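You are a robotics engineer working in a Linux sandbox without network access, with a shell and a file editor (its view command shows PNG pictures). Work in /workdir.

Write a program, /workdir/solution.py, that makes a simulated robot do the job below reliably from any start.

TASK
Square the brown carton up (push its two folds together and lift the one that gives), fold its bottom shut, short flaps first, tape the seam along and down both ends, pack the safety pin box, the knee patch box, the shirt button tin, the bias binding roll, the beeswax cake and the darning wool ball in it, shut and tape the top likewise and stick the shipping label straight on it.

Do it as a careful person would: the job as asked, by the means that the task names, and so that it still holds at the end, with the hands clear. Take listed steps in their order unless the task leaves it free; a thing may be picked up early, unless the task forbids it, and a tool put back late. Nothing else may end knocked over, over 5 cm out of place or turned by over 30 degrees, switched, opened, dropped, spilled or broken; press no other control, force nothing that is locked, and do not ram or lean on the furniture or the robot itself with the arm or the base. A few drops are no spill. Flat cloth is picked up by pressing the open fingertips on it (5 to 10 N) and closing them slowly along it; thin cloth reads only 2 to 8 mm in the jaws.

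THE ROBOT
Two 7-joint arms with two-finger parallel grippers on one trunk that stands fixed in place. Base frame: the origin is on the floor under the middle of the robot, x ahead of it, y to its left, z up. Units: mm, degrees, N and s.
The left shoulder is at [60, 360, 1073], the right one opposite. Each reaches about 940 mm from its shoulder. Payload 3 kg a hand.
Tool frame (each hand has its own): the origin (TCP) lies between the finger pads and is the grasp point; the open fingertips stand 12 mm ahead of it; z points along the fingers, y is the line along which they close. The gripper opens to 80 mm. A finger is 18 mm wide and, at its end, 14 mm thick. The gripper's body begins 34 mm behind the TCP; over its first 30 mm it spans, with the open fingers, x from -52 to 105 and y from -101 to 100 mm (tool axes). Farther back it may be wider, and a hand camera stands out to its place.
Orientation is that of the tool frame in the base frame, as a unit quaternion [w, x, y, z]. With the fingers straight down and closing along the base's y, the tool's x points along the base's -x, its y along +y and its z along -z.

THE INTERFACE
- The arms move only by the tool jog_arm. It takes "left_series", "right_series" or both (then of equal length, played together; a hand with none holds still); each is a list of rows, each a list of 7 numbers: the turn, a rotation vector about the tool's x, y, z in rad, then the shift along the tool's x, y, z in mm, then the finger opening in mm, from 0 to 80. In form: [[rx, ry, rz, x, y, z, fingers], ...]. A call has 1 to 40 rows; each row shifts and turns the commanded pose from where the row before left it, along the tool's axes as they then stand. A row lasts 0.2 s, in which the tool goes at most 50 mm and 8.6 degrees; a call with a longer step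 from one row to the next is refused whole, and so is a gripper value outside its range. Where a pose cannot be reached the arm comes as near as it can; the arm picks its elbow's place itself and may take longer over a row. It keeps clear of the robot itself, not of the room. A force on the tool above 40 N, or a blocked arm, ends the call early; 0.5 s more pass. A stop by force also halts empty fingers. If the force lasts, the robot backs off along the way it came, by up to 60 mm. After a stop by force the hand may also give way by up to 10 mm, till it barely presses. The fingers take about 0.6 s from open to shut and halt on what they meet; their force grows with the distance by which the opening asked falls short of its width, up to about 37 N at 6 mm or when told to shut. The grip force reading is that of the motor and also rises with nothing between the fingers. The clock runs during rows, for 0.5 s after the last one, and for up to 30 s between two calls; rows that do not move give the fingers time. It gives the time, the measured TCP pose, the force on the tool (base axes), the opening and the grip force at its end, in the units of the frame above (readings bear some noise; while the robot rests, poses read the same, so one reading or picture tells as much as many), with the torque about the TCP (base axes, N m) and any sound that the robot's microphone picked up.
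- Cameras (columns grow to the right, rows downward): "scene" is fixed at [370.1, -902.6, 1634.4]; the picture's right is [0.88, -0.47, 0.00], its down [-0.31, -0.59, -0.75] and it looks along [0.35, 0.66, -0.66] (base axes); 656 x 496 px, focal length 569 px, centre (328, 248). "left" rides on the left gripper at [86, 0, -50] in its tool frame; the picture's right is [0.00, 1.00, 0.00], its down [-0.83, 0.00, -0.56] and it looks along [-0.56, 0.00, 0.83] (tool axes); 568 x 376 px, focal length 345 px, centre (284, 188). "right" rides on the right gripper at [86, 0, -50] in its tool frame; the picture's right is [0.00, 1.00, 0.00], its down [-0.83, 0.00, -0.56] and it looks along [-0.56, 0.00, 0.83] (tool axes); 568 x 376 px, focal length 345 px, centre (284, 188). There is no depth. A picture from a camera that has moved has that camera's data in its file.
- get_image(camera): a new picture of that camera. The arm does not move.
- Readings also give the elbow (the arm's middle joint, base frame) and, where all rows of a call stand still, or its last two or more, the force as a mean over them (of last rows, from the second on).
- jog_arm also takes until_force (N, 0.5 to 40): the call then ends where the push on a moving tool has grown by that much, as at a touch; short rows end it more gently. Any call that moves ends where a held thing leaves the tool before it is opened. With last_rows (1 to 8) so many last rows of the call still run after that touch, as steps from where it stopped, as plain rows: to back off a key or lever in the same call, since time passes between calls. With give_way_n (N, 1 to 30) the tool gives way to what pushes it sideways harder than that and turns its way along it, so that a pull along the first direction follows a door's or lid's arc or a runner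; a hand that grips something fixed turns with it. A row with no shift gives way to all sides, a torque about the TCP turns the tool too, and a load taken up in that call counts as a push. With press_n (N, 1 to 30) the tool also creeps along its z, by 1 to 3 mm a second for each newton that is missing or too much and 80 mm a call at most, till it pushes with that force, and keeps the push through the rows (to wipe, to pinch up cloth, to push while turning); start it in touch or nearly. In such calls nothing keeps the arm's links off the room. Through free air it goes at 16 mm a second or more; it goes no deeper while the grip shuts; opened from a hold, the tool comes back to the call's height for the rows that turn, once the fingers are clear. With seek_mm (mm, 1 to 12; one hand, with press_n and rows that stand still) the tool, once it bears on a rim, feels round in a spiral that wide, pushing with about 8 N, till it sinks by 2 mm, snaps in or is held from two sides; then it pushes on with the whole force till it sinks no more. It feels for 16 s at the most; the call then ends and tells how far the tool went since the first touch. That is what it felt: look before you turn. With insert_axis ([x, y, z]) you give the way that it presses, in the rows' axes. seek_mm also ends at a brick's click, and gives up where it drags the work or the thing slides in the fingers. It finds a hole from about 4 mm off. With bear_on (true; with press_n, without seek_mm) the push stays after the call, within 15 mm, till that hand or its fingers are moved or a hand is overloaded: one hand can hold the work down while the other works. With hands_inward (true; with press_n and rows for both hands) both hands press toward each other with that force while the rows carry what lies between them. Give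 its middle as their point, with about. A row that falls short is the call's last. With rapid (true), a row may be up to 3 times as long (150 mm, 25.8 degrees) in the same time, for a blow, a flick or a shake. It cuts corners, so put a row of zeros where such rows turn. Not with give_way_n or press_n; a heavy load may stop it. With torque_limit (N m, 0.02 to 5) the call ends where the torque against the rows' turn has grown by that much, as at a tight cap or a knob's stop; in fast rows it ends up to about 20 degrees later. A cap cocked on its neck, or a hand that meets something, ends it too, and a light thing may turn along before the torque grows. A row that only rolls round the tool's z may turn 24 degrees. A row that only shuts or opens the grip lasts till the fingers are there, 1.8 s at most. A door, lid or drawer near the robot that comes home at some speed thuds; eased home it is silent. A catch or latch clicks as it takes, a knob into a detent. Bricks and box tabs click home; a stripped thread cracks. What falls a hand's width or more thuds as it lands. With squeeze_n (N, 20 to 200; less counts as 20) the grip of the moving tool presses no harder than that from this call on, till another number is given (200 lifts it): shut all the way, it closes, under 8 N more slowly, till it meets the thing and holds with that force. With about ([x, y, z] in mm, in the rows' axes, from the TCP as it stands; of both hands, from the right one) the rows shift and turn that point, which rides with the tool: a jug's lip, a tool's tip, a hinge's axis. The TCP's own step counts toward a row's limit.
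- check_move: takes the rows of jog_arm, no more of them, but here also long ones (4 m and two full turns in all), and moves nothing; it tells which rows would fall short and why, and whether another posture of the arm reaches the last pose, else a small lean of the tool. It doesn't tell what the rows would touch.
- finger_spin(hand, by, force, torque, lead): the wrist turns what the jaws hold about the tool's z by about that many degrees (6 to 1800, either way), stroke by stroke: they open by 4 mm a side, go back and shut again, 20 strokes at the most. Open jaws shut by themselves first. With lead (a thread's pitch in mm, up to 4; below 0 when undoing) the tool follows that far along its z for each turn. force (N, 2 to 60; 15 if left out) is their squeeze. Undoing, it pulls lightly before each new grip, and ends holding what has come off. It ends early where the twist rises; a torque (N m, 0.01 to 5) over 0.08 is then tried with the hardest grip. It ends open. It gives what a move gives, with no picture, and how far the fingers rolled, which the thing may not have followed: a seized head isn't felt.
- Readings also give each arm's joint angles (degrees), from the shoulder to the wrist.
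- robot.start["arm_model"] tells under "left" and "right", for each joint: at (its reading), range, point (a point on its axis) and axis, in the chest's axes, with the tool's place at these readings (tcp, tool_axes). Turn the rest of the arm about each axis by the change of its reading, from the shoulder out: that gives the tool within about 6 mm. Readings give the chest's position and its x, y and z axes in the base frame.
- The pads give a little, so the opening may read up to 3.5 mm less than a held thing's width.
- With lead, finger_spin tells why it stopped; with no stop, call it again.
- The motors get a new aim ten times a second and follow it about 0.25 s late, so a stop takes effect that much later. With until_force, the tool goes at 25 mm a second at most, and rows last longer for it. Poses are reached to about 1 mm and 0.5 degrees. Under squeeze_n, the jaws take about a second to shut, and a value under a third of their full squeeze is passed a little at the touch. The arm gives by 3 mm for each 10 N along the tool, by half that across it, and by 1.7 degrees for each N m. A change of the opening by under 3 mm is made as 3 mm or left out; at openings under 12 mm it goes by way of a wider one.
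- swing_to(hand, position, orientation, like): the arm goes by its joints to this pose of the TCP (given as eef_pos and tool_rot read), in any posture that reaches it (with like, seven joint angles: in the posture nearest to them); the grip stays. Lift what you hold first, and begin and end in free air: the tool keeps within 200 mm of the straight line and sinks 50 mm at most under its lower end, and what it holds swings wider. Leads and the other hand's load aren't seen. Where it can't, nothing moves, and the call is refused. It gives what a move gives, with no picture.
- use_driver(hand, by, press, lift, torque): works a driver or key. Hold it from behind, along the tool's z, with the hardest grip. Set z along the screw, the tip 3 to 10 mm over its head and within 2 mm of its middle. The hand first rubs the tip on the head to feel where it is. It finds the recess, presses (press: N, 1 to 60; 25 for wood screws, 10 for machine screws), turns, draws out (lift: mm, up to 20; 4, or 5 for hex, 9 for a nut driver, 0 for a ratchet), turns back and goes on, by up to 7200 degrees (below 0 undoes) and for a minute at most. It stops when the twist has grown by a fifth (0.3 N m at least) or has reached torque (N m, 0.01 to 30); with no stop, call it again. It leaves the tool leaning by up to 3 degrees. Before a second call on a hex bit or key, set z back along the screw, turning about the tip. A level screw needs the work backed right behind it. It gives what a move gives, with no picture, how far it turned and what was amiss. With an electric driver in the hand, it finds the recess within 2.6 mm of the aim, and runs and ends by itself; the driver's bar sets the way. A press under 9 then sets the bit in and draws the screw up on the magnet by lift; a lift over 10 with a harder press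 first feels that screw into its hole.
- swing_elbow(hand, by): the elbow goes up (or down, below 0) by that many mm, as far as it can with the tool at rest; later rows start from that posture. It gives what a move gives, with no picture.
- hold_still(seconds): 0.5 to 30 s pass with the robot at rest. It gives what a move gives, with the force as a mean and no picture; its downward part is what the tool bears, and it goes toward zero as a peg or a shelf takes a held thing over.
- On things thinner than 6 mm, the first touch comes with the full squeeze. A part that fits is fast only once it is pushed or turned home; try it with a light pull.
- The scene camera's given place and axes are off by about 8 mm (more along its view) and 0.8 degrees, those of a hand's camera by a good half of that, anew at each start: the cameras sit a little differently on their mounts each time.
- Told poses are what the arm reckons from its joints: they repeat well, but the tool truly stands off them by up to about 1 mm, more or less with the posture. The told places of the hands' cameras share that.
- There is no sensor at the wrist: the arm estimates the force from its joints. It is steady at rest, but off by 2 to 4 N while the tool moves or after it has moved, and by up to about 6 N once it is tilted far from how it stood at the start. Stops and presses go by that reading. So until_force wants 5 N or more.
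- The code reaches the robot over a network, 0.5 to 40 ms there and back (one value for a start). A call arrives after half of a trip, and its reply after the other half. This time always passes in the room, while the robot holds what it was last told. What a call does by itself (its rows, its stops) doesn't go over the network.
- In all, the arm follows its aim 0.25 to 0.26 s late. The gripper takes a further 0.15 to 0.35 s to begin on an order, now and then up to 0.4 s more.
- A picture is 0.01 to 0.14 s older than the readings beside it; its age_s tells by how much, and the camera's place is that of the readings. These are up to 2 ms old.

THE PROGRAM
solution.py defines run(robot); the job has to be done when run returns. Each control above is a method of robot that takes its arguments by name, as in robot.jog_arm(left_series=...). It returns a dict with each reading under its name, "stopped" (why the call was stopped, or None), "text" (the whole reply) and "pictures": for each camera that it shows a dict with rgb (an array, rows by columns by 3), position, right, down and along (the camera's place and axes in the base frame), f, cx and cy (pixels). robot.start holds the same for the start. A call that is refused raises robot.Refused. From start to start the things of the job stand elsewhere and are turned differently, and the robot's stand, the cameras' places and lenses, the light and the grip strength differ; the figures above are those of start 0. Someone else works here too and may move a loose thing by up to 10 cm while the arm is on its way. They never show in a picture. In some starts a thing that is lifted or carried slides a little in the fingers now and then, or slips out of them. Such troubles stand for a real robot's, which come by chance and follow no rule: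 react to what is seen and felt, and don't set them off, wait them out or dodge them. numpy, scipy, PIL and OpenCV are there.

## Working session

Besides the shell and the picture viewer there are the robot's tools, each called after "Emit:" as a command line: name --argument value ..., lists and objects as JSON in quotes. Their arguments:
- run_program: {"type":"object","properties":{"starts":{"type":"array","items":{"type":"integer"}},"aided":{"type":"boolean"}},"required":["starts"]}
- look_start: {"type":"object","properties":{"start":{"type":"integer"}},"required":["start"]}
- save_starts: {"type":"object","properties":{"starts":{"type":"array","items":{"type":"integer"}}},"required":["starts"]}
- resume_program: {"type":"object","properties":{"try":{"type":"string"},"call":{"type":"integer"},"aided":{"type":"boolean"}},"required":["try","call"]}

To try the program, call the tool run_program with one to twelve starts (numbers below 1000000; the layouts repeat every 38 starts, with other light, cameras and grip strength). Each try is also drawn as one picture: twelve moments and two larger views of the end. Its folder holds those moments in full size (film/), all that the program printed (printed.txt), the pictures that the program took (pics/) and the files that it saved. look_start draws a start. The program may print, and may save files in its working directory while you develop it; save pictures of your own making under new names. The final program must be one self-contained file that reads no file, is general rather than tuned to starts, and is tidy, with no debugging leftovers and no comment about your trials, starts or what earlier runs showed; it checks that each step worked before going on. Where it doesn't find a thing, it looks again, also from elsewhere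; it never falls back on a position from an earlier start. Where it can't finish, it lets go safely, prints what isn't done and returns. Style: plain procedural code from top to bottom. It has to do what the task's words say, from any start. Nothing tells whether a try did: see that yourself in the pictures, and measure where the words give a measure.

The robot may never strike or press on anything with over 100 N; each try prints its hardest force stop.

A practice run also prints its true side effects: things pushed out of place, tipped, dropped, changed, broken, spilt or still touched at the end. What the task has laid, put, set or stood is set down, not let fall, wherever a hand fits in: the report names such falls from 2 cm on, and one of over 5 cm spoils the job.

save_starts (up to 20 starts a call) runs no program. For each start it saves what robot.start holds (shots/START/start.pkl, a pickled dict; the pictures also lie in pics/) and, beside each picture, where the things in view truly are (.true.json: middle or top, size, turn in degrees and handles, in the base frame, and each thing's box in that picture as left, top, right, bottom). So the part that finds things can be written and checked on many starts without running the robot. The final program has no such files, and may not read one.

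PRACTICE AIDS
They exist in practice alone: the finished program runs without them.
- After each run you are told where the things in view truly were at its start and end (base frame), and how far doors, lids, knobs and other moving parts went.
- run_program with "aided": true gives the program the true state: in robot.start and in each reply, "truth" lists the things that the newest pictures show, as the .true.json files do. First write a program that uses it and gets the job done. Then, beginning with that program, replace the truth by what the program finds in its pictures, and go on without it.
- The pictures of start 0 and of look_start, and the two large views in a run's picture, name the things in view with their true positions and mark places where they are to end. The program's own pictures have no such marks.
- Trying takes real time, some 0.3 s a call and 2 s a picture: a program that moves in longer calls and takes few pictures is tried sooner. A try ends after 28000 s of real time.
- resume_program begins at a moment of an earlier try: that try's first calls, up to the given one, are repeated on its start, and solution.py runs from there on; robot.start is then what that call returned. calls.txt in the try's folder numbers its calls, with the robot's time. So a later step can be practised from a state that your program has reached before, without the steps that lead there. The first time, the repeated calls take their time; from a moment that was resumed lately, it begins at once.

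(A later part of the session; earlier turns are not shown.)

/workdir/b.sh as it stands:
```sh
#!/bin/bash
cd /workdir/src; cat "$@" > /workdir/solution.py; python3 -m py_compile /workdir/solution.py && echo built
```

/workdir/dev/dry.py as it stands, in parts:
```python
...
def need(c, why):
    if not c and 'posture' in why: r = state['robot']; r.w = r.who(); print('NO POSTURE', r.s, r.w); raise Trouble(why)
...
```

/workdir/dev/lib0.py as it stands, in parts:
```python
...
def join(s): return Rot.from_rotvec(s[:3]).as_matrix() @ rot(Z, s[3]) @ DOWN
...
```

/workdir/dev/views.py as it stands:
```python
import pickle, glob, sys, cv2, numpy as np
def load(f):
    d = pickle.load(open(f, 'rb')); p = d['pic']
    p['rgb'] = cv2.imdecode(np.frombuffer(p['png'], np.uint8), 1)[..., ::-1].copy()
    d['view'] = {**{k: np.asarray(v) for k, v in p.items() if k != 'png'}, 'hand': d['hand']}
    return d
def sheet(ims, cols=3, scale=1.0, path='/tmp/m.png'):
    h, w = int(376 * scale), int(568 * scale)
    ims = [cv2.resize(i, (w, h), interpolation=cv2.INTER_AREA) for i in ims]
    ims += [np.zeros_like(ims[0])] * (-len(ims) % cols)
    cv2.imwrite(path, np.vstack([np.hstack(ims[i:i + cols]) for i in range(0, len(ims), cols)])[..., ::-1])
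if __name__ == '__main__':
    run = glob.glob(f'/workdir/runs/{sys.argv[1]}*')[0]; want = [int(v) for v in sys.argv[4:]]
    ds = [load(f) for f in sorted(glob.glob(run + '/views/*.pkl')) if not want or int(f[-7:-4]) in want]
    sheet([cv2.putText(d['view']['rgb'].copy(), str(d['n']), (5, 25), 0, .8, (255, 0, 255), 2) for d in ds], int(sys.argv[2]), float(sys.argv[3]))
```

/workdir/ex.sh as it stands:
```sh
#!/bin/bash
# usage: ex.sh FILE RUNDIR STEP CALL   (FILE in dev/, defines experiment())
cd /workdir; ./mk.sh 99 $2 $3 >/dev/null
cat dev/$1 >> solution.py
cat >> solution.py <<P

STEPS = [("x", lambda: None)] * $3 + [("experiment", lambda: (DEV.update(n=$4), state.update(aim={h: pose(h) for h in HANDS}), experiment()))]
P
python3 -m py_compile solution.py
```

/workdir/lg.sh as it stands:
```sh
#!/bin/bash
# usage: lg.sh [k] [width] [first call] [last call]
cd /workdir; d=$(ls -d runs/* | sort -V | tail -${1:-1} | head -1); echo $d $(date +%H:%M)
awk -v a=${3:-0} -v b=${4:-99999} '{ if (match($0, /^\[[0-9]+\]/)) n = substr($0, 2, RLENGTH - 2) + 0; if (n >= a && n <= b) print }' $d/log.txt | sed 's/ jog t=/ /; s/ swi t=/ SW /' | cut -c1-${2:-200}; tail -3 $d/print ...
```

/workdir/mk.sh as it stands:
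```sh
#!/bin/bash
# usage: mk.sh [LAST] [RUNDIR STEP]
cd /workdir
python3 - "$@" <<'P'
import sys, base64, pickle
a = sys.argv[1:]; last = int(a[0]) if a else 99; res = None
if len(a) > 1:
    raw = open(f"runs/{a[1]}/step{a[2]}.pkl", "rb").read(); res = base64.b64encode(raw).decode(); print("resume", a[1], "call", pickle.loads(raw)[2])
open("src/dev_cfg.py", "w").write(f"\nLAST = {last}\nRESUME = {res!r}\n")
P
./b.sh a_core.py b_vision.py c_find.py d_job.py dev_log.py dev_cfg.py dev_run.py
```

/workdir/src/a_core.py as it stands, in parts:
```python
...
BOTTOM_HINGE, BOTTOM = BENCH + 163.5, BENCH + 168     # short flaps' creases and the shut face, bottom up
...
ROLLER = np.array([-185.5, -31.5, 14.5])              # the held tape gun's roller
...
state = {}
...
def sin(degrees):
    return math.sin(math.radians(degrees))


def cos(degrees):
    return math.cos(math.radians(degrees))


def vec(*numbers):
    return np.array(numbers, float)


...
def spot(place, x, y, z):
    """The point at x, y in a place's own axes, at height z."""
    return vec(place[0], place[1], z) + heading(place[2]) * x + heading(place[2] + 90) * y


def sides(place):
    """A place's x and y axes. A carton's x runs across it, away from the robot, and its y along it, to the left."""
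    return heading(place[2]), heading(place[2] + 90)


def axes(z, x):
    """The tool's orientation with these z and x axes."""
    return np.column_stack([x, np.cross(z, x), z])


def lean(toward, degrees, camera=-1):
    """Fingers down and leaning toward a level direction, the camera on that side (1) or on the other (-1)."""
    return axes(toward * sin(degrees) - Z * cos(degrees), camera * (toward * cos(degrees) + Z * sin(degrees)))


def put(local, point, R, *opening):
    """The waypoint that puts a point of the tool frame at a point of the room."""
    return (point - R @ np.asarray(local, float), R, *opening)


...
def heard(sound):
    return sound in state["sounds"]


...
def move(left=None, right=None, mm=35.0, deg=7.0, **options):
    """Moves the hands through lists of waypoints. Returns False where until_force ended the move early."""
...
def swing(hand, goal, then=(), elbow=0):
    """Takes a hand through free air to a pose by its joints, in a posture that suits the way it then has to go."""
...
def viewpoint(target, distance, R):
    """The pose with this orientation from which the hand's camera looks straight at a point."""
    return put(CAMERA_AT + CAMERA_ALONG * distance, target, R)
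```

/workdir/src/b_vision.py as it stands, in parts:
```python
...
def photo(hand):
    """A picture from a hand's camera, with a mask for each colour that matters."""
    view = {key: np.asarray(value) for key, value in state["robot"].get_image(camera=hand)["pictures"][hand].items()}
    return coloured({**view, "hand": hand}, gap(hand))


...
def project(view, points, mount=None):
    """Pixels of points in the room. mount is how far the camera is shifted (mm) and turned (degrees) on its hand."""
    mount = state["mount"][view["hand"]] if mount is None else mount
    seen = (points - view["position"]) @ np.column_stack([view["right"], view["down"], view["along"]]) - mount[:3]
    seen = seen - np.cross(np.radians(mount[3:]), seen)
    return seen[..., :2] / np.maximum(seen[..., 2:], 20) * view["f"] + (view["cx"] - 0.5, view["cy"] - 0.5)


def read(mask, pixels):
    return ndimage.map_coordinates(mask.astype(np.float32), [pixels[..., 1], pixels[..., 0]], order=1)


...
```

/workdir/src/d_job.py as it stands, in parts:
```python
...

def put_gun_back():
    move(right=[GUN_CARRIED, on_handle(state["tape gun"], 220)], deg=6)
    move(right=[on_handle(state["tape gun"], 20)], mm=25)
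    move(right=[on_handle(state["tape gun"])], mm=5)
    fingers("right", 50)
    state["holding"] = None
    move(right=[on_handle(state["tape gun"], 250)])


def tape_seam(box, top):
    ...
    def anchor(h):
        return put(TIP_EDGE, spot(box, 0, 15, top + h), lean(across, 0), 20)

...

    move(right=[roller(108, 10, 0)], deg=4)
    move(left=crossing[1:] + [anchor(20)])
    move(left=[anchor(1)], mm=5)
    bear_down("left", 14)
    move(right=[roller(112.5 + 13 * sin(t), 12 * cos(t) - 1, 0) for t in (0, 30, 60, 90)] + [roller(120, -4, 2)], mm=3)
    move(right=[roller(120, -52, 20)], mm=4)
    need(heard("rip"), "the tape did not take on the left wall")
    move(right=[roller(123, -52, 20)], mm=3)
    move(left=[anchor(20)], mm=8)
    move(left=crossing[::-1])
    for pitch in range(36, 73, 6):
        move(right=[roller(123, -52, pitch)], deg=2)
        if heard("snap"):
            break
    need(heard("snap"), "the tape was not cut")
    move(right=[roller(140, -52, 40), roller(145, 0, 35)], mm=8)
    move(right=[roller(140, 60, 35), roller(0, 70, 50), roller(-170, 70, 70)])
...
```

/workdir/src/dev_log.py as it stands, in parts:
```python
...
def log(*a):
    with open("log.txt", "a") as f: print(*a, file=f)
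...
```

Emit:
resume_program --try "071_start8" --call 119 --aided true

```text
start 8: the program ran to its end; ended at 290 s after 14 calls; force stops 0; side effects: kit gun is still touched; picture: runs/072_start8/film.png
truly, at the start (base frame, mm): brown carton middle [655.0, 56.0, 882.0], turned -54.0 degrees; safety pin box middle [681.0, 374.0, 896.0], turned -27.0 degrees; brown carton inside top [623.0, 33.0, 958.0], turned -54.0 degrees; knee patch box middle [760.0, 327.0, 898.0], turned -35.0 degrees; shirt button tin middle [839.0, 280.0, 897.0], turned -27.0 degrees; bias binding roll middle [728.0, 453.0, 899.0], turned -35.0 degrees; beeswax cake middle [807.0, 406.0, 896.0], turned -27.0 degrees; darning wool ball middle [886.0, 359.0, 901.0], turned -35.0 degrees; shipping label middle [669.0, -505.0, 955.0], turned -89.0 degrees; brown carton back bottom flap middle [675.0, -115.0, 891.0], turned to 0.0 degrees (shut 90.0, open 0.0); brown carton front bottom flap middle [587.0, 7.0, 882.0], turned to 0.0 degrees (shut 90.0, open 0.0); brown carton left bottom flap middle [570.0, 37.0, 888.0], turned to 0.0 degrees (shut 90.0, open 0.0); brown carton back wall middle [743.0, -65.0, 891.0], turned to 178.0 degrees (shut 90.0, open 0.0); brown carton left wall middle [635.0, 84.0, 888.0], turned to 2.0 degrees (shut 90.0, open 0.0); teal tape gun middle [729.0, -338.0, 909.0], turned 7.0 degrees; brown carton back top flap middle [811.0, -16.0, 891.0], turned to 0.0 degrees (shut 90.0, open 0.0)
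truly, at the end (base frame, mm): brown carton middle [536.0, -42.0, 1001.0], turned -80.0 degrees; safety pin box middle [681.0, 374.0, 896.0], turned -27.0 degrees; brown carton inside top [612.0, -30.0, 1041.0], turned -80.0 degrees; knee patch box middle [760.0, 327.0, 898.0], turned -35.0 degrees; shirt button tin middle [839.0, 280.0, 897.0], turned -27.0 degrees; beeswax cake middle [807.0, 406.0, 896.0], turned -27.0 degrees; darning wool ball middle [886.0, 359.0, 901.0], turned -35.0 degrees; shipping label middle [669.0, -505.0, 955.0], turned -89.0 degrees; teal tape gun middle [637.0, -175.0, 1266.0], turned -81.0 degrees; brown carton left wall middle [593.0, 81.0, 1001.0], turned to 90.2 degrees (shut 90.0, open 0.0); brown carton left bottom flap middle [600.0, 43.0, 1043.0], turned to 90.0 degrees (shut 90.0, open 0.0); brown carton left top flap middle [593.0, 82.0, 922.0], turned to -1.3 degrees (shut 90.0, open 0.0); brown carton right bottom flap middle [624.0, -102.0, 1043.0], turned to 90.0 degrees (shut 90.0, open 0.0); brown carton back bottom flap middle [650.0, -22.0, 1047.0], turned to 90.3 degrees (shut 90.0, open 0.0); brown carton front bottom flap middle [574.0, -36.0, 1047.0], turned to 90.3 degrees (shut 90.0, open 0.0); brown carton back wall middle [688.0, -16.0, 1001.0], turned to 89.8 degrees (shut 90.0, open 0.0)
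truly, parts that move: brown carton back bottom flap turns from 90 (shut) to 0 (open) degrees: 0 at the start, -1.6 to 90.3 on the way, 90.3 at the end; brown carton front bottom flap turns from 90 (shut) to 0 (open) degrees: 0 at the start, -7.2 to 90.3 on the way, 90.3 at the end; brown carton left bottom flap turns from 90 (shut) to 0 (open) degrees: 0 at the start, 0 to 90 on the way, 90 at the end; brown carton back wall turns from 90 (shut) to 0 (open) degrees: 178 at the start, 89.5 to 178 on the way, 89.8 at the end; brown carton left wall turns from 90 (shut) to 0 (open) degrees: 2 at the start, 2 to 90.5 on the way, 90.2 at the end; brown carton back top flap turns from 90 (shut) to 0 (open) degrees: 0 at the start, 0 to 0.8 on the way, 0.8 at the end; brown carton right bottom flap turns from 90 (shut) to 0 (open) degrees: 0 at the start, 0 to 90 on the way, 90 at the end; brown carton right wall turns from 90 (shut) to 0 (open) degrees: 35.5 at the start, 35 to 90.5 on the way, 90.2 at the end
ALL DONE
```

```bash
cd /workdir && ./lg.sh 1 200; python3 dev/views.py 072 1 1.5
```

```text
runs/072_start8 02:51
==== 3 experiment call 93 cpu 1 [610.1 -10.1   9.6]
[120] experiment:1247 267 |r 546,278,1089.6 F=0.5,0.7,-6.5 g=22.0 C[533, -26, 1001]/-80/90 
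[121] experiment:1248 269 |r 546,278,1067.8 F=0.9,1.2,-6.2 g=22.0 C[533, -26, 1001]/-80/90 
[122] experiment:1250 271 |r 551,247,1109.4 F=2.2,1.9,-7.4 g=22.0 C[533, -26, 1001]/-80/90 
36
[123] experiment:1250 272 |r 553,238,1118.3 F=1.6,0.2,-6.1 g=22.0 C[533, -26, 1001]/-80/90 
40
[124] experiment:1250 273 |r 554,228,1125.8 F=1.4,0.0,-6.8 g=22.0 C[533, -26, 1001]/-80/90 
44
[125] experiment:1250 274 |r 556,217,1133.4 F=2.0,1.5,-6.6 g=22.0 C[533, -26, 1001]/-80/90 
48
[126] experiment:1250 275 |r 558,206,1139.8 F=0.6,1.9,-7.2 g=22.0 C[533, -26, 1001]/-80/90 
52
[127] experiment:1250 276 |r 560,194,1146.0 F=0.8,2.8,-6.4 g=22.0 C[534, -30, 1001]/-81/90 
56
[128] experiment:1250 277 |r 563,182,1151.0 F=-0.2,1.7,-6.9 g=22.0 C[535, -36, 1001]/-80/90 
60
[129] experiment:1253 279 |r 563,182,1140.7 F=0.2,2.1,-5.6 g=22.0 C[536, -42, 1001]/-80/90 
[130] experiment:1254 284 |r 547,268,1180.7 F=1.7,0.6,-7.9 g=22.0 C[536, -42, 1001]/-80/90 
[131] experiment:1255 287 |r 618,-147,1302.6 F=1.4,2.1,-7.0 g=22.0 <heard: snap> C[536, -42, 1001]/-80/90 
[132] experiment:1256 SW 290 |l 570,224,1131.5 F=0.3,2.3,0.8 g=19.8 |r 619,-147,1302.7 F=1.8,2.0,-6.7 g=22.0 q=9,-10,-1,124,27,61,-85 C[536, -42, 1001]/-80/90 
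[133] experiment:1257 photo left C[536, -42, 1001]/-80/90 
ALL DONE
```

```bash
cd /workdir && python3 - <<'P'
import cv2, numpy as np, glob
a = cv2.imread('/tmp/m.png'); print(a.shape)
fs = sorted(glob.glob('runs/072_start8/film/*')); print(fs)
P
```

```text
(564, 852, 3)
['runs/072_start8/film/00_126s.png', 'runs/072_start8/film/01_133s.png', 'runs/072_start8/film/02_152s.png', 'runs/072_start8/film/03_163s.png', 'runs/072_start8/film/04_174s.png', 'runs/072_start8/film/05_195s.png', 'runs/072_start8/film/06_206s.png', 'runs/072_start8/film/07_232s.png', 'runs/072_start8/film/08_246s.png', 'runs/072_start8/film/09_259s.png', 'runs/072_start8/film/10_290s.png', 'runs/072_start8/film/11_290s.png']
```

View /tmp/m.png

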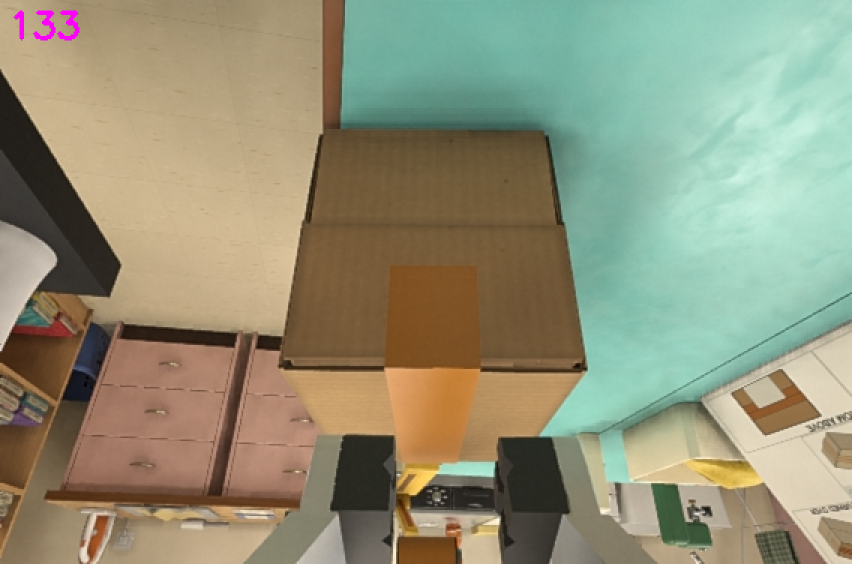

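```bash
cd /workdir && python3 - <<'P'
import sys; sys.path.insert(0,'dev')
from views import *
exec("".join(open('/workdir/src/' + f).read() for f in ('a_core.py', 'b_vision.py')))
d = load('runs/072_start8/views/133.pkl'); v = d['view']
st = pickle.load(open('runs/071_start8/step3.pkl','rb'))[1]; state.update(st)
box = vec(612,-30,10)
for h in (0,-40,-50,-55,-60,-65,-95): print(h, (project(v, spot(box,0,113.5,BOTTOM+h)[None])[0]+.5)*1.5)
P
cat > dev/x1.py <<'E'

def experiment():
    box, top = state["box"], BOTTOM
    across, along = sides(box)
    def roller(a, h, pitch):
        return put(ROLLER, spot(box, 0, a, top + h), axes(across, along * cos(pitch) + Z * sin(pitch)))
    state["aim"]["right"] = roller(123, -52, 20); state["opening"].update(right=0, left=20)
    move(right=[roller(124, -86, 20)], mm=4)
    for pitch in range(36, 64, 3):
        move(right=[roller(124, -86, pitch)], deg=2); log(pitch)
        if heard("snap"): break
    move(right=[roller(150, -74, 35), roller(150, 0, 35)], mm=8)
    move(right=[roller(140, 60, 35), roller(0, 70, 50), roller(-170, 70, 70)])
    swing("left", viewpoint(spot(box, 0, 113, top - 40), 260, lean(-along, 25)))
    photo("left")
E
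./ex.sh x1.py 071_start8 3 119
```

```text
0 [428.53067478 369.45987169]
-40 [428.9983341  298.80442087]
-50 [429.10475468 282.72606147]
-55 [429.15654488 274.90143429]
-60 [429.20742174 267.2147972 ]
-65 [429.25740921 259.66253182]
-95 [429.53989778 216.98326362]
```

Emit:
resume_program --try "071_start8" --call 119 --aided true

```text
start 8: the program ran to its end; ended at 291 s after 15 calls; force stops 0; side effects: kit gun is still touched; picture: runs/073_start8/film.png
truly, at the start (base frame, mm): brown carton middle [655.0, 56.0, 882.0], turned -54.0 degrees; safety pin box middle [681.0, 374.0, 896.0], turned -27.0 degrees; brown carton inside top [623.0, 33.0, 958.0], turned -54.0 degrees; knee patch box middle [760.0, 327.0, 898.0], turned -35.0 degrees; shirt button tin middle [839.0, 280.0, 897.0], turned -27.0 degrees; bias binding roll middle [728.0, 453.0, 899.0], turned -35.0 degrees; beeswax cake middle [807.0, 406.0, 896.0], turned -27.0 degrees; darning wool ball middle [886.0, 359.0, 901.0], turned -35.0 degrees; shipping label middle [669.0, -505.0, 955.0], turned -89.0 degrees; brown carton back bottom flap middle [675.0, -115.0, 891.0], turned to 0.0 degrees (shut 90.0, open 0.0); brown carton front bottom flap middle [587.0, 7.0, 882.0], turned to 0.0 degrees (shut 90.0, open 0.0); brown carton left bottom flap middle [570.0, 37.0, 888.0], turned to 0.0 degrees (shut 90.0, open 0.0); brown carton back wall middle [743.0, -65.0, 891.0], turned to 178.0 degrees (shut 90.0, open 0.0); brown carton left wall middle [635.0, 84.0, 888.0], turned to 2.0 degrees (shut 90.0, open 0.0); teal tape gun middle [729.0, -338.0, 909.0], turned 7.0 degrees; brown carton back top flap middle [811.0, -16.0, 891.0], turned to 0.0 degrees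 (shut 90.0, open 0.0)
truly, at the end (base frame, mm): brown carton middle [539.0, -57.0, 1001.0], turned -80.0 degrees; safety pin box middle [681.0, 374.0, 896.0], turned -27.0 degrees; brown carton inside top [615.0, -44.0, 1041.0], turned -80.0 degrees; knee patch box middle [760.0, 327.0, 898.0], turned -35.0 degrees; shirt button tin middle [839.0, 280.0, 897.0], turned -27.0 degrees; beeswax cake middle [807.0, 406.0, 896.0], turned -27.0 degrees; darning wool ball middle [886.0, 359.0, 901.0], turned -35.0 degrees; shipping label middle [669.0, -505.0, 955.0], turned -89.0 degrees; teal tape gun middle [637.0, -176.0, 1266.0], turned -81.0 degrees; brown carton left wall middle [596.0, 66.0, 1001.0], turned to 90.2 degrees (shut 90.0, open 0.0); brown carton left bottom flap middle [603.0, 29.0, 1043.0], turned to 90.0 degrees (shut 90.0, open 0.0); brown carton right bottom flap middle [627.0, -117.0, 1043.0], turned to 90.0 degrees (shut 90.0, open 0.0); brown carton left top flap middle [596.0, 67.0, 922.0], turned to -1.3 degrees (shut 90.0, open 0.0); brown carton front bottom flap middle [577.0, -51.0, 1047.0], turned to 90.3 degrees (shut 90.0, open 0.0); brown carton back bottom flap middle [653.0, -37.0, 1047.0], turned to 90.3 degrees (shut 90.0, open 0.0); brown carton right wall middle [634.0, -154.0, 1001.0], turned to 90.2 degrees (shut 90.0, open 0.0)
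truly, parts that move: brown carton back bottom flap turns from 90 (shut) to 0 (open) degrees: 0 at the start, 0 to 90.3 on the way, 90.3 at the end; brown carton front bottom flap turns from 90 (shut) to 0 (open) degrees: 0 at the start, 0 to 90.3 on the way, 90.3 at the end; brown carton left bottom flap turns from 90 (shut) to 0 (open) degrees: 0 at the start, 0 to 90 on the way, 90 at the end; brown carton back wall turns from 90 (shut) to 0 (open) degrees: 178 at the start, 89.8 to 178 on the way, 89.8 at the end; brown carton left wall turns from 90 (shut) to 0 (open) degrees: 2 at the start, 2 to 90.2 on the way, 90.2 at the end; brown carton back top flap turns from 90 (shut) to 0 (open) degrees: 0 at the start, 0 to 0 on the way, 0 at the end; brown carton front top flap turns from 90 (shut) to 0 (open) degrees: 0.9 at the start, 0.9 to 0.9 on the way, 0.9 at the end; brown carton right bottom flap turns from 90 (shut) to 0 (open) degrees: 90 at the start, 90 to 90 on the way, 90 at the end
ALL DONE
```

```bash
cd /workdir && ./lg.sh 1 200; python3 dev/views.py 073 1 1
```

```text
runs/073_start8 02:53
==== 3 experiment call 93 cpu 0 [610.1 -10.1   9.6]
[120] experiment:1247 268 |r 547,272,1055.8 F=1.5,0.8,-5.6 g=22.0 C[533, -26, 1001]/-80/90 
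[121] experiment:1249 271 |r 552,240,1097.2 F=0.9,0.3,-6.6 g=22.0 C[533, -26, 1001]/-80/90 
36
[122] experiment:1249 272 |r 553,233,1103.8 F=1.3,1.1,-7.2 g=22.0 C[533, -26, 1001]/-80/90 
39
[123] experiment:1249 272 |r 555,226,1109.7 F=1.4,0.6,-6.2 g=22.0 C[533, -26, 1001]/-80/90 
42
[124] experiment:1249 273 |r 556,218,1115.9 F=2.3,1.2,-7.0 g=22.0 C[533, -26, 1001]/-80/90 
45
[125] experiment:1249 274 |r 558,210,1121.6 F=1.8,1.4,-7.1 g=22.0 C[534, -30, 1001]/-81/90 
48
[126] experiment:1249 275 |r 560,201,1126.3 F=0.7,1.6,-6.7 g=22.0 C[535, -35, 1001]/-81/90 
51
[127] experiment:1249 276 |r 561,193,1131.4 F=0.9,2.0,-7.1 g=22.0 C[536, -41, 1001]/-80/90 
54
[128] experiment:1249 277 |r 562,184,1135.4 F=0.5,2.0,-7.2 g=22.0 C[537, -45, 1001]/-80/90 
57
[129] experiment:1249 278 |r 564,175,1138.5 F=0.5,2.1,-7.6 g=22.0 C[538, -51, 1001]/-80/90 
60
[130] experiment:1249 279 |r 565,165,1141.4 F=1.1,2.3,-6.5 g=22.0 C[539, -57, 1001]/-80/90 
63
[131] experiment:1251 284 |r 547,268,1180.4 F=1.4,1.4,-8.0 g=22.0 C[539, -57, 1001]/-80/90 
[132] experiment:1252 288 |r 618,-147,1303.0 F=0.8,0.8,-5.8 g=22.0 <heard: snap> C[539, -57, 1001]/-80/90 
[133] experiment:1253 SW 290 |l 571,224,1131.3 F=0.0,1.7,1.2 g=19.8 |r 618,-147,1303.1 F=0.6,0.8,-6.2 g=22.0 q=9,-10,-1,124,27,61,-85 C[539, -57, 1001]/-80/90 
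[134] experiment:1254 photo left C[539, -57, 1001]/-80/90 
ALL DONE
```

```bash
cd /workdir && grep -l snap runs/*/log.txt runs/*/printed.txt 2>/dev/null; for r in 031 032 033 034; do echo == $r; grep -B3 snap runs/${r}_start8/log.txt | cut -c1-200; done; sed -n '/^def go/,$p' runs/031_start8/solution.py | tail -42 | cut -c1-200
```

```text
runs/025_start8/log.txt
runs/029_start8/log.txt
runs/031_start8/log.txt
runs/055_start8/log.txt
runs/056_start8/log.txt
runs/057_start8/log.txt
runs/061_start8/log.txt
runs/062_start8/log.txt
runs/072_start8/log.txt
runs/073_start8/log.txt
== 031
   gun  [('teal tape gun', {'centre': [624.0, 232.0, 1104.0], 'yaw': -81.0, 'tilt': 92})]
   elbows [274.0, 328.0, 1317.2] [175.0, -110.0, 1249.0] [-8.5, 30.8, 50.0, 89.1, -24.5, 71.2, -41.3] [71.1, 43.5, -19.7, 72.0, -95.1, 51.2, -118.9]
[104]  t=190 |l 634,13,1061.3 e=7.3/0.5 F=-0.5,1.5,10.4 g=39.5 |r 606,269,1146.7 e=2.9/0.8 F=0.6,5.3,-6.8 g=23.5
[105]  t=191 |l 634,12,1061.3 e=7.3/0.5 F=-0.6,1.2,10.3 g=39.5 |r 607,251,1163.5 e=2.8/0.6 F=1.0,5.6,-6.5 g=23.5 <heard: snap>
== 032
== 033
== 034
def go(robot):
    begin(robot)
    R = tool(-Z, e); R1 = rot(Y, -25) @ R
    move(right=[G(113.5 - 1 + 13 * sind(t), -1 + 12 * cosd(t), 30) for t in (0, 30, 60, 90)], mm=4); carton()
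    f0 = force("left")[1]; a = 125.5
    while force("left")[1] > f0 - 3 and a > 108:
        a -= 2; move(right=[G(a, -2, 30)])
    log("a", a)
    move(right=[G(a, -25, 30)], mm=4); carton()
    move(right=[G(a, -50, 30)], mm=4); shot("down"); elbows()
    move(right=[G(a, -50, 38)], deg=2)
    move(right=[G(a, -50, 45)], deg=2)
    for a in (135, 150, 165, 180, 195, 210): move(right=[G(a, -50, 45)], mm=5)
    move(right=[G(190, -50, 20)], mm=5)
    move(left=[(B(-10, 0, 120), R), (vec(640, 60, 1290), R1), (vec(620, 300, 1320), R1), (vec(600, 560, 1300), R1)])
    move(right=[G(170, 50, 20), G(0, 60, 60), G(-200, 60, 90)])
    swing("left", *view_pose(vec(560, 370, 1100), vec(630, 130, 1020), -Z)); picture("left")
```

View /tmp/m.png

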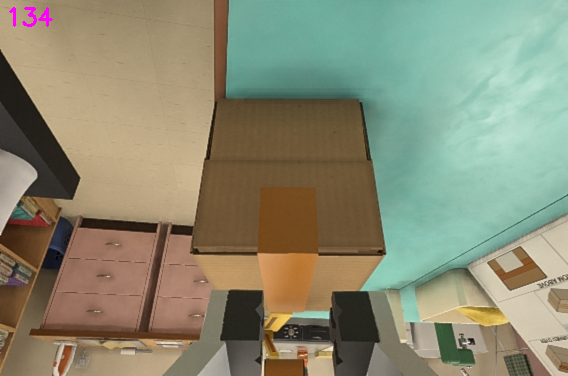

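```bash
cd /workdir && for r in 025 029 055 056 057; do echo == $r; grep -B7 -A1 snap runs/${r}_start8/log.txt | grep -v "elbows\|gun  " | cut -c1-170; grep -n "snap\|beta\|G(a" runs/${r}_start8/solution.py | tail -8 | cut -c1-180; done
```

```text
== 025
[ 580.26838921  300.50837986 1031.76432656] [[-7.96061079e-02 -9.60000000e-01  2.68445279e-01]
 [ 2.72935227e-01 -2.80000000e-01 -9.20383812e-01]
 [ 9.58733138e-01  2.17411955e-17  2.84307528e-01]]
[98] swing t=176 |l 580,301,1031.5 e=0.3/0.1 F=1.7,3.7,-1.4 g=39.8 |r 610,210,1197.8 e=2.4/0.4 F=1.0,1.4,-7.3 g=22.0
[100]  t=178 |l 580,300,1031.8 e=0.2/0.1 F=1.5,4.0,-1.4 g=39.8 |r 608,250,1197.5 e=2.7/0.4 F=1.1,0.8,-6.6 g=22.0 <heard: snap>
   carton off: [557.0, 1.0, 1001.0] yaw -87.0 tilt 90 BBFk=89 FBF=90 LBF=90 LTF=-1 LW=89 
159:def G(a, h, beta): return at(C + e * a + Z * h, tool(l, e * cosd(beta) + Z * sind(beta)), vec(-200.5, -31.5, 13))
== 029
[94]  t=178 |l 634,14,1061.7 e=1.8/0.3 F=-0.6,1.8,-0.1 g=39.8 |r 605,302,1120.5 e=3.1/0.6 F=1.2,1.8,-7.2 g=22.0
   carton 30: [556.0, 7.0, 1001.0] yaw -87.0 tilt 90 BBFk=90 BWk=91 FBF=90 FTF=0 RBF=90 RW=89 
[95]  t=179 |l 634,14,1061.7 e=2.0/0.3 F=-0.4,2.0,0.0 g=39.5 |r 606,278,1145.4 e=3.6/0.4 F=0.2,1.2,-5.8 g=22.0
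   carton 40: [556.0, 7.0, 1001.0] yaw -87.0 tilt 90 BBFk=90 BWk=91 FBF=90 FTF=0 RBF=90 RW=89 
[96]  t=182 |l 634,14,1061.7 e=1.9/0.3 F=-0.3,1.8,0.1 g=39.8 |r 603,329,1121.0 e=2.6/0.2 F=0.9,1.9,-6.0 g=22.0
   carton off: [556.0, 7.0, 1001.0] yaw -87.0 tilt 90 BBFk=89 BWk=91 FBF=90 FTF=0 RBF=90 RW=89 
[98]  t=184 |l 634,14,1061.7 e=1.9/0.3 F=-0.6,1.8,0.1 g=39.8 |r 602,354,1120.2 e=3.5/0.2 F=0.5,0.0,-5.6 g=22.0 <heard: snap>
[99]  t=185 |l 634,14,1061.6 e=1.8/0.3 F=-0.7,1.9,0.4 g=39.5 |r 601,369,1120.4 e=3.4/0.4 F=0.9,0.0,-5.8 g=22.0
179:def G(a, h, beta): return at(C + e * a + Z * h, tool(l, e * cosd(beta) + Z * sind(beta)), vec(-200.5, -31.5, 13))
190:    for beta in (30, 40):
191:        move(right=[G(122, -55, beta)], deg=2); carton(beta)
== 055
[252]  t=558 |l 642,99,987.8 e=2.7/0.3 F=0.4,0.8,5.9 g=40.0 |r 628,-118,1115.6 e=2.3/0.4 F=1.6,-2.1,-7.9 g=22.0
   carton : [717.0, 26.0, 927.0] yaw -89.0 tilt 90 BTFk=90 BWk=91 FTF=90 LTF=90 LW=89 RBF=90 RTF=90 RW=89 
[253]  t=559 |l 642,100,987.8 e=2.6/0.3 F=0.2,1.6,6.5 g=40.0 |r 629,-112,1116.2 e=2.6/1.5 F=2.0,-5.7,-7.9 g=22.0 <heard: rip>
   carton pressed: [717.0, 26.0, 927.0] yaw -89.0 tilt 90 BTFk=90 BWk=91 FTF=90 LTF=90 LW=89 RBF=90 RTF=90 RW=89 
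[255]  t=560 |l 642,100,987.8 e=2.6/0.4 F=0.1,2.5,6.5 g=40.0 |r 629,-112,1135.9 e=2.1/1.5 F=1.0,-5.3,-7.7 g=22.0 <heard: snap, rip>
   carton : [716.0, 26.0, 927.0] yaw -89.0 tilt 90 BTFk=90 BWk=91 FTF=90 LTF=90 LW=89 RBF=90 RTF=90 RW=89 
186:    def G(a, h, beta): return at(B(a, 0, h + 7.5), tool(l, e * cosd(beta) + Z * sind(beta)), vec(-185.5, -31.5, 14.5))
== 056
[250]  t=558 |l 641,99,987.9 e=2.7/0.3 F=0.6,0.8,6.4 g=40.0 |r 628,-122,1116.1 e=1.2/0.3 F=1.5,-0.1,-7.9 g=22.0
[251]  t=559 |l 641,99,987.9 e=2.7/0.3 F=0.2,1.4,6.7 g=40.0 |r 629,-119,1115.7 e=2.1/0.3 F=2.4,-0.9,-8.1 g=22.0
[252]  t=559 |l 641,99,987.9 e=2.7/0.3 F=0.6,1.0,6.4 g=40.0 |r 628,-118,1115.7 e=2.0/0.6 F=2.1,-1.7,-6.8 g=22.0
[253]  t=560 |l 641,99,987.9 e=2.7/0.3 F=0.6,1.6,6.1 g=40.0 |r 629,-116,1116.2 e=2.2/1.2 F=1.3,-3.4,-7.6 g=22.0
[254]  t=561 |l 641,99,987.9 e=2.7/0.3 F=0.5,1.3,6.4 g=40.0 |r 628,-114,1115.7 e=2.6/1.4 F=1.5,-3.9,-7.9 g=22.0 <heard: rip>
[255]  t=562 |l 642,100,987.9 e=2.7/0.3 F=0.5,1.8,6.3 g=40.0 |r 629,-113,1116.0 e=3.1/1.6 F=1.6,-4.3,-7.8 g=22.0
[256]  t=562 |l 642,100,987.9 e=2.6/0.3 F=0.4,2.0,6.7 g=40.0 |r 628,-113,1118.1 e=2.6/1.6 F=1.5,-4.0,-7.7 g=22.0
[257]  t=563 |l 642,100,987.9 e=2.6/0.4 F=0.3,1.9,6.4 g=40.0 |r 628,-112,1120.9 e=2.5/1.6 F=1.7,-3.3,-7.8 g=22.0 <heard: snap, rip>
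[258]  t=564 |l 642,100,987.9 e=2.6/0.4 F=0.1,2.5,6.8 g=40.0 |r 629,-113,1124.1 e=2.9/1.4 F=1.8,-3.7,-7.8 g=22.0
186:    def G(a, h, beta): return at(B(a, 0, h + 7.5), tool(l, e * cosd(beta) + Z * sind(beta)), vec(-185.5, -31.5, 14.5))
188:    for a in (-128, -126, -124, -122, -120): move(right=[G(a, -50, 85)], mm=3)
== 057
[250]  t=560 |l 641,99,987.9 e=2.7/0.3 F=0.7,0.9,5.9 g=40.0 |r 629,-185,1098.6 e=2.1/0.2 F=0.4,-0.5,-7.8 g=22.0
[251]  t=561 |l 641,99,987.9 e=2.7/0.3 F=0.5,1.4,6.2 g=40.0 |r 629,-183,1099.2 e=1.9/0.4 F=0.8,-1.2,-7.8 g=22.0
[252]  t=562 |l 641,99,987.9 e=2.7/0.3 F=0.8,1.3,5.8 g=40.0 |r 630,-181,1099.0 e=2.5/0.8 F=1.0,-3.6,-7.4 g=22.0 <heard: rip>
[253]  t=562 |l 642,99,987.9 e=2.7/0.3 F=0.0,2.5,6.4 g=40.0 |r 630,-180,1099.3 e=3.0/1.2 F=1.7,-4.1,-7.3 g=22.0
[254]  t=563 |l 642,100,987.9 e=2.7/0.3 F=0.4,2.0,6.2 g=40.0 |r 629,-179,1099.6 e=3.4/1.3 F=1.6,-5.1,-7.2 g=22.0
[255]  t=564 |l 642,100,987.9 e=2.6/0.4 F=0.3,2.2,6.4 g=40.0 |r 630,-177,1099.3 e=3.6/1.3 F=2.5,-4.9,-7.8 g=22.0
[256]  t=564 |l 642,100,987.9 e=2.6/0.4 F=0.5,2.4,6.1 g=40.0 |r 630,-177,1101.2 e=3.9/1.3 F=1.5,-4.9,-7.1 g=22.0
[257]  t=565 |l 642,100,987.9 e=2.6/0.4 F=0.2,2.4,6.2 g=40.0 |r 630,-177,1104.7 e=3.6/1.3 F=1.6,-4.4,-8.2 g=22.0 <heard: snap, rip>
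[258]  t=566 |l 642,100,987.9 e=2.6/0.4 F=0.1,2.4,6.5 g=40.0 |r 630,-176,1107.4 e=3.2/1.3 F=1.7,-4.0,-7.3 g=22.2
186:    def G(a, h, beta): return at(B(a, 0, h + 7.5), tool(l, e * cosd(beta) + Z * sind(beta)), vec(-185.5, -31.5, 14.5))
188:    for a in (-128, -126, -124, -122, -120): move(right=[G(a, -50, 105)], mm=3)
```

```bash
cd /workdir && for r in 055 056 057 058 059 060; do echo == $r; sed -n '/^def go/,$p' runs/${r}_start8/solution.py | grep "G(" | head -6 | cut -c1-220; grep "heard" runs/${r}_start8/log.txt | cut -c1-170 | head -8; done
```

```text
== 055
    def G(a, h, beta): return at(B(a, 0, h + 7.5), tool(l, e * cosd(beta) + Z * sind(beta)), vec(-185.5, -31.5, 14.5))
    move(right=[(Q + Z * 200, R1), G(-480, 180, 0)], deg=8); shot("upright"); picture("right"); elbows()
    move(right=[G(-300, 80, 60)], deg=8)
    move(right=[G(-200, 0, 85), G(-150, -50, 85)], mm=25, deg=6); shot("ready"); elbows(); picture("right")
    move(right=[G(-126.5, -50, 85)], mm=5); carton()
    move(right=[G(-120, -50, 85)], mm=3); shot("pressed")
[253]  t=559 |l 642,100,987.8 e=2.6/0.3 F=0.2,1.6,6.5 g=40.0 |r 629,-112,1116.2 e=2.6/1.5 F=2.0,-5.7,-7.9 g=22.0 <heard: rip>
[255]  t=560 |l 642,100,987.8 e=2.6/0.4 F=0.1,2.5,6.5 g=40.0 |r 629,-112,1135.9 e=2.1/1.5 F=1.0,-5.3,-7.7 g=22.0 <heard: snap, rip>
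[256]  t=562 |l 642,100,987.8 e=2.6/0.4 F=0.5,2.2,6.2 g=40.0 |r 628,-112,1163.2 e=2.1/1.3 F=1.4,-4.0,-5.6 g=22.0 <heard: rip>
[257]  t=566 |l 641,100,987.6 e=2.3/0.4 F=0.1,2.4,6.4 g=40.0 |r 628,-53,1178.2 e=1.7/0.2 F=2.3,1.3,0.9 g=22.0 <heard: rip, rip>
[261]  t=578 |l 618,560,1149.4 e=1.9/0.4 F=1.3,2.2,0.0 g=40.2 |r 626,90,1166.0 e=2.2/0.4 F=0.8,0.2,0.4 g=22.0 <heard: rip, rip>
[262]  t=582 |l 618,560,1149.3 e=1.8/0.4 F=1.7,2.6,0.3 g=40.2 |r 625,247,1131.3 e=2.1/0.5 F=1.9,0.9,-1.4 g=22.0 <heard: rip, rip, rip>
== 056
    def G(a, h, beta): return at(B(a, 0, h + 7.5), tool(l, e * cosd(beta) + Z * sind(beta)), vec(-185.5, -31.5, 14.5))
    move(right=[G(-131, -50, 85)], mm=5)
    for a in (-128, -126, -124, -122, -120): move(right=[G(a, -50, 85)], mm=3)
    for h in (-48, -45, -42, -39, -36, -33, -30, -20): move(right=[G(-120, h, 85)], mm=5)
[254]  t=561 |l 641,99,987.9 e=2.7/0.3 F=0.5,1.3,6.4 g=40.0 |r 628,-114,1115.7 e=2.6/1.4 F=1.5,-3.9,-7.9 g=22.0 <heard: rip>
[257]  t=563 |l 642,100,987.9 e=2.6/0.4 F=0.3,1.9,6.4 g=40.0 |r 628,-112,1120.9 e=2.5/1.6 F=1.7,-3.3,-7.8 g=22.0 <heard: snap, rip>
[259]  t=564 |l 642,100,987.9 e=2.6/0.4 F=0.3,2.1,6.4 g=40.0 |r 628,-113,1127.2 e=2.6/1.4 F=1.3,-4.4,-8.0 g=22.0 <heard: rip>
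[263]  t=568 |l 642,100,987.9 e=2.6/0.4 F=0.2,2.4,6.3 g=40.0 |r 628,-112,1146.3 e=2.5/1.4 F=1.9,-4.7,-6.9 g=22.0 <heard: rip>
== 057
    def G(a, h, beta): return at(B(a, 0, h + 7.5), tool(l, e * cosd(beta) + Z * sind(beta)), vec(-185.5, -31.5, 14.5))
    move(right=[G(-145, -50, 105), G(-131, -50, 105)], mm=5)
    for a in (-128, -126, -124, -122, -120): move(right=[G(a, -50, 105)], mm=3)
    for h in (-48, -45, -42, -39, -36, -33, -30, -20): move(right=[G(-120, h, 105)], mm=5)
[252]  t=562 |l 641,99,987.9 e=2.7/0.3 F=0.8,1.3,5.8 g=40.0 |r 630,-181,1099.0 e=2.5/0.8 F=1.0,-3.6,-7.4 g=22.0 <heard: rip>
[257]  t=565 |l 642,100,987.9 e=2.6/0.4 F=0.2,2.4,6.2 g=40.0 |r 630,-177,1104.7 e=3.6/1.3 F=1.6,-4.4,-8.2 g=22.0 <heard: snap, rip>
[260]  t=568 |l 642,100,987.8 e=2.6/0.4 F=0.0,2.9,6.4 g=40.0 |r 630,-176,1113.0 e=3.2/1.3 F=1.6,-4.3,-7.5 g=22.2 <heard: rip>
== 058
    def G(a, h, beta): return at(B(a, 0, h), tool(l, e * cosd(beta) + Z * sind(beta)), vec(-185.5, -31.5, 14.5))
    move(right=[G(108, 10, 10)], deg=4); elbows()
    move(right=[G(113.5 - 1 + 13 * sind(t), -1 + 12 * cosd(t), 30) for t in (0, 30, 60, 90)], mm=4); carton()
    for a in (124, 122, 120): move(right=[G(a, -3, 30)])
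    move(right=[G(a, -52, 30)], mm=4); shot("down"); elbows()
        move(right=[G(a, -52, beta)], deg=2)
[268]  t=602 |l 640,15,987.3 e=1.3/0.7 F=-1.0,-0.1,0.9 g=40.5 |r 623,294,1095.9 e=3.0/0.3 F=2.0,2.0,-6.3 g=22.0 <heard: rip>
== 059
    def G(a, h, beta): return at(B(a, 0, h), tool(l, e * cosd(beta) + Z * sind(beta)), vec(-185.5, -31.5, 14.5))
    move(right=[G(108, 13, 75)], deg=4); elbows()
    move(right=[G(113.5 + 15 * sind(t), 14 * cosd(t), 75) for t in (0, 30, 60)], mm=4); carton(); picture("left")
        move(right=[G(a, h, 75)], mm=4); carton(); picture("left")
== 060
    def G(a, h, beta): return at(B(a, 0, h), tool(l, e * cosd(beta) + Z * sind(beta)), vec(-185.5, -31.5, 14.5))
    move(right=[G(108, 13, 75)], deg=4); elbows()
    move(right=[G(113.5 + 15 * sind(t), 14 * cosd(t), 75) for t in (0, 30, 60)], mm=4); carton(); picture("left")
        move(right=[G(a, h, 75)], mm=4); carton(); picture("left")
```

```bash
cd /workdir && python3 - <<'P'
s = open('src/d_job.py').read()
old = s[s.index("    move(right=[roller(123, -52, 20)], mm=3)\n"):s.index("    put_gun_back()\n\n\n# ---------------------------------------------------------------- packing")]
new = '''    move(right=[roller(129, -52, 20)], mm=3)
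    move(left=[anchor(20)], mm=8)
    move(left=crossing[::-1])
    move(right=[roller(129, -52, 47), roller(160, -30, 47), roller(165, 70, 47)], mm=15, deg=4)
    need(heard("snap"), "the tape was not cut")
    move(right=[roller(0, 70, 55), roller(-170, 70, 70)])
'''
open('src/d_job.py','w').write(s.replace(old, new))
P
./mk.sh 99 071_start8 3
```

```text
resume 071_start8 call 93
built
```

Emit:
resume_program --try "071_start8" --call 93 --aided true

```text
start 8: the program ran to its end; ended at 392 s after 85 calls; force stops 0; side effects: none; picture: runs/074_start8/film.png
truly, at the start (base frame, mm): brown carton middle [655.0, 56.0, 882.0], turned -54.0 degrees; safety pin box middle [681.0, 374.0, 896.0], turned -27.0 degrees; brown carton inside top [623.0, 33.0, 958.0], turned -54.0 degrees; knee patch box middle [760.0, 327.0, 898.0], turned -35.0 degrees; shirt button tin middle [839.0, 280.0, 897.0], turned -27.0 degrees; bias binding roll middle [728.0, 453.0, 899.0], turned -35.0 degrees; beeswax cake middle [807.0, 406.0, 896.0], turned -27.0 degrees; darning wool ball middle [886.0, 359.0, 901.0], turned -35.0 degrees; shipping label middle [669.0, -505.0, 955.0], turned -89.0 degrees; brown carton back bottom flap middle [675.0, -115.0, 891.0], turned to 0.0 degrees (shut 90.0, open 0.0); brown carton front bottom flap middle [587.0, 7.0, 882.0], turned to 0.0 degrees (shut 90.0, open 0.0); brown carton left bottom flap middle [570.0, 37.0, 888.0], turned to 0.0 degrees (shut 90.0, open 0.0); brown carton back wall middle [743.0, -65.0, 891.0], turned to 178.0 degrees (shut 90.0, open 0.0); brown carton left wall middle [635.0, 84.0, 888.0], turned to 2.0 degrees (shut 90.0, open 0.0); teal tape gun middle [729.0, -338.0,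 909.0], turned 7.0 degrees; brown carton back top flap middle [811.0, -16.0, 891.0], turned to 0.0 degrees (shut 90.0, open 0.0)
truly, at the end (base frame, mm): brown carton middle [646.0, 52.0, 927.0], turned -35.0 degrees; safety pin box middle [681.0, 374.0, 896.0], turned -27.0 degrees; brown carton inside top [602.0, -11.0, 888.0], turned -35.0 degrees; knee patch box middle [760.0, 327.0, 898.0], turned -35.0 degrees; shirt button tin middle [839.0, 280.0, 897.0], turned -27.0 degrees; bias binding roll middle [728.0, 453.0, 899.0], turned -35.0 degrees; beeswax cake middle [807.0, 406.0, 896.0], turned -27.0 degrees; darning wool ball middle [886.0, 359.0, 901.0], turned -35.0 degrees; shipping label middle [669.0, -505.0, 955.0], turned -89.0 degrees; brown carton back top flap middle [557.0, -74.0, 1011.0], turned to -0.0 degrees (shut 90.0, open 0.0); brown carton front top flap middle [646.0, 52.0, 1011.0], turned to -0.6 degrees (shut 90.0, open 0.0); brown carton left top flap middle [487.0, 70.0, 995.0], turned to -47.3 degrees (shut 90.0, open 0.0); brown carton back wall middle [557.0, -74.0, 927.0], turned to 89.9 degrees (shut 90.0, open 0.0); brown carton right top flap middle [716.0, -91.0, 995.0], turned to -47.0 degrees (shut 90.0, open 0.0); brown carton left wall middle [510.0, 53.0, 927.0], turned to 90.1 degrees (shut 90.0, open 0.0); brown carton right wall middle [693.0, -75.0, 927.0], turned to 90.1 degrees (shut 90.0, open 0.0)
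truly, parts that move: brown carton back bottom flap turns from 90 (shut) to 0 (open) degrees: 0 at the start, -1.6 to 90.3 on the way, 90.2 at the end; brown carton front bottom flap turns from 90 (shut) to 0 (open) degrees: 0 at the start, -7.2 to 90.3 on the way, 90.2 at the end; brown carton left bottom flap turns from 90 (shut) to 0 (open) degrees: 0 at the start, 0 to 90 on the way, 89.9 at the end; brown carton back wall turns from 90 (shut) to 0 (open) degrees: 178 at the start, 89.5 to 178 on the way, 89.9 at the end; brown carton left wall turns from 90 (shut) to 0 (open) degrees: 2 at the start, 2 to 90.5 on the way, 90.1 at the end; brown carton back top flap turns from 90 (shut) to 0 (open) degrees: 0 at the start, 0 to 1.1 on the way, -0 at the end; brown carton right bottom flap turns from 90 (shut) to 0 (open) degrees: 0 at the start, 0 to 90 on the way, 89.9 at the end; brown carton right wall turns from 90 (shut) to 0 (open) degrees: 35.5 at the start, 35 to 90.5 on the way, 90.1 at the end
TROUBLE in opening the top it found no way there; nothing moved
```

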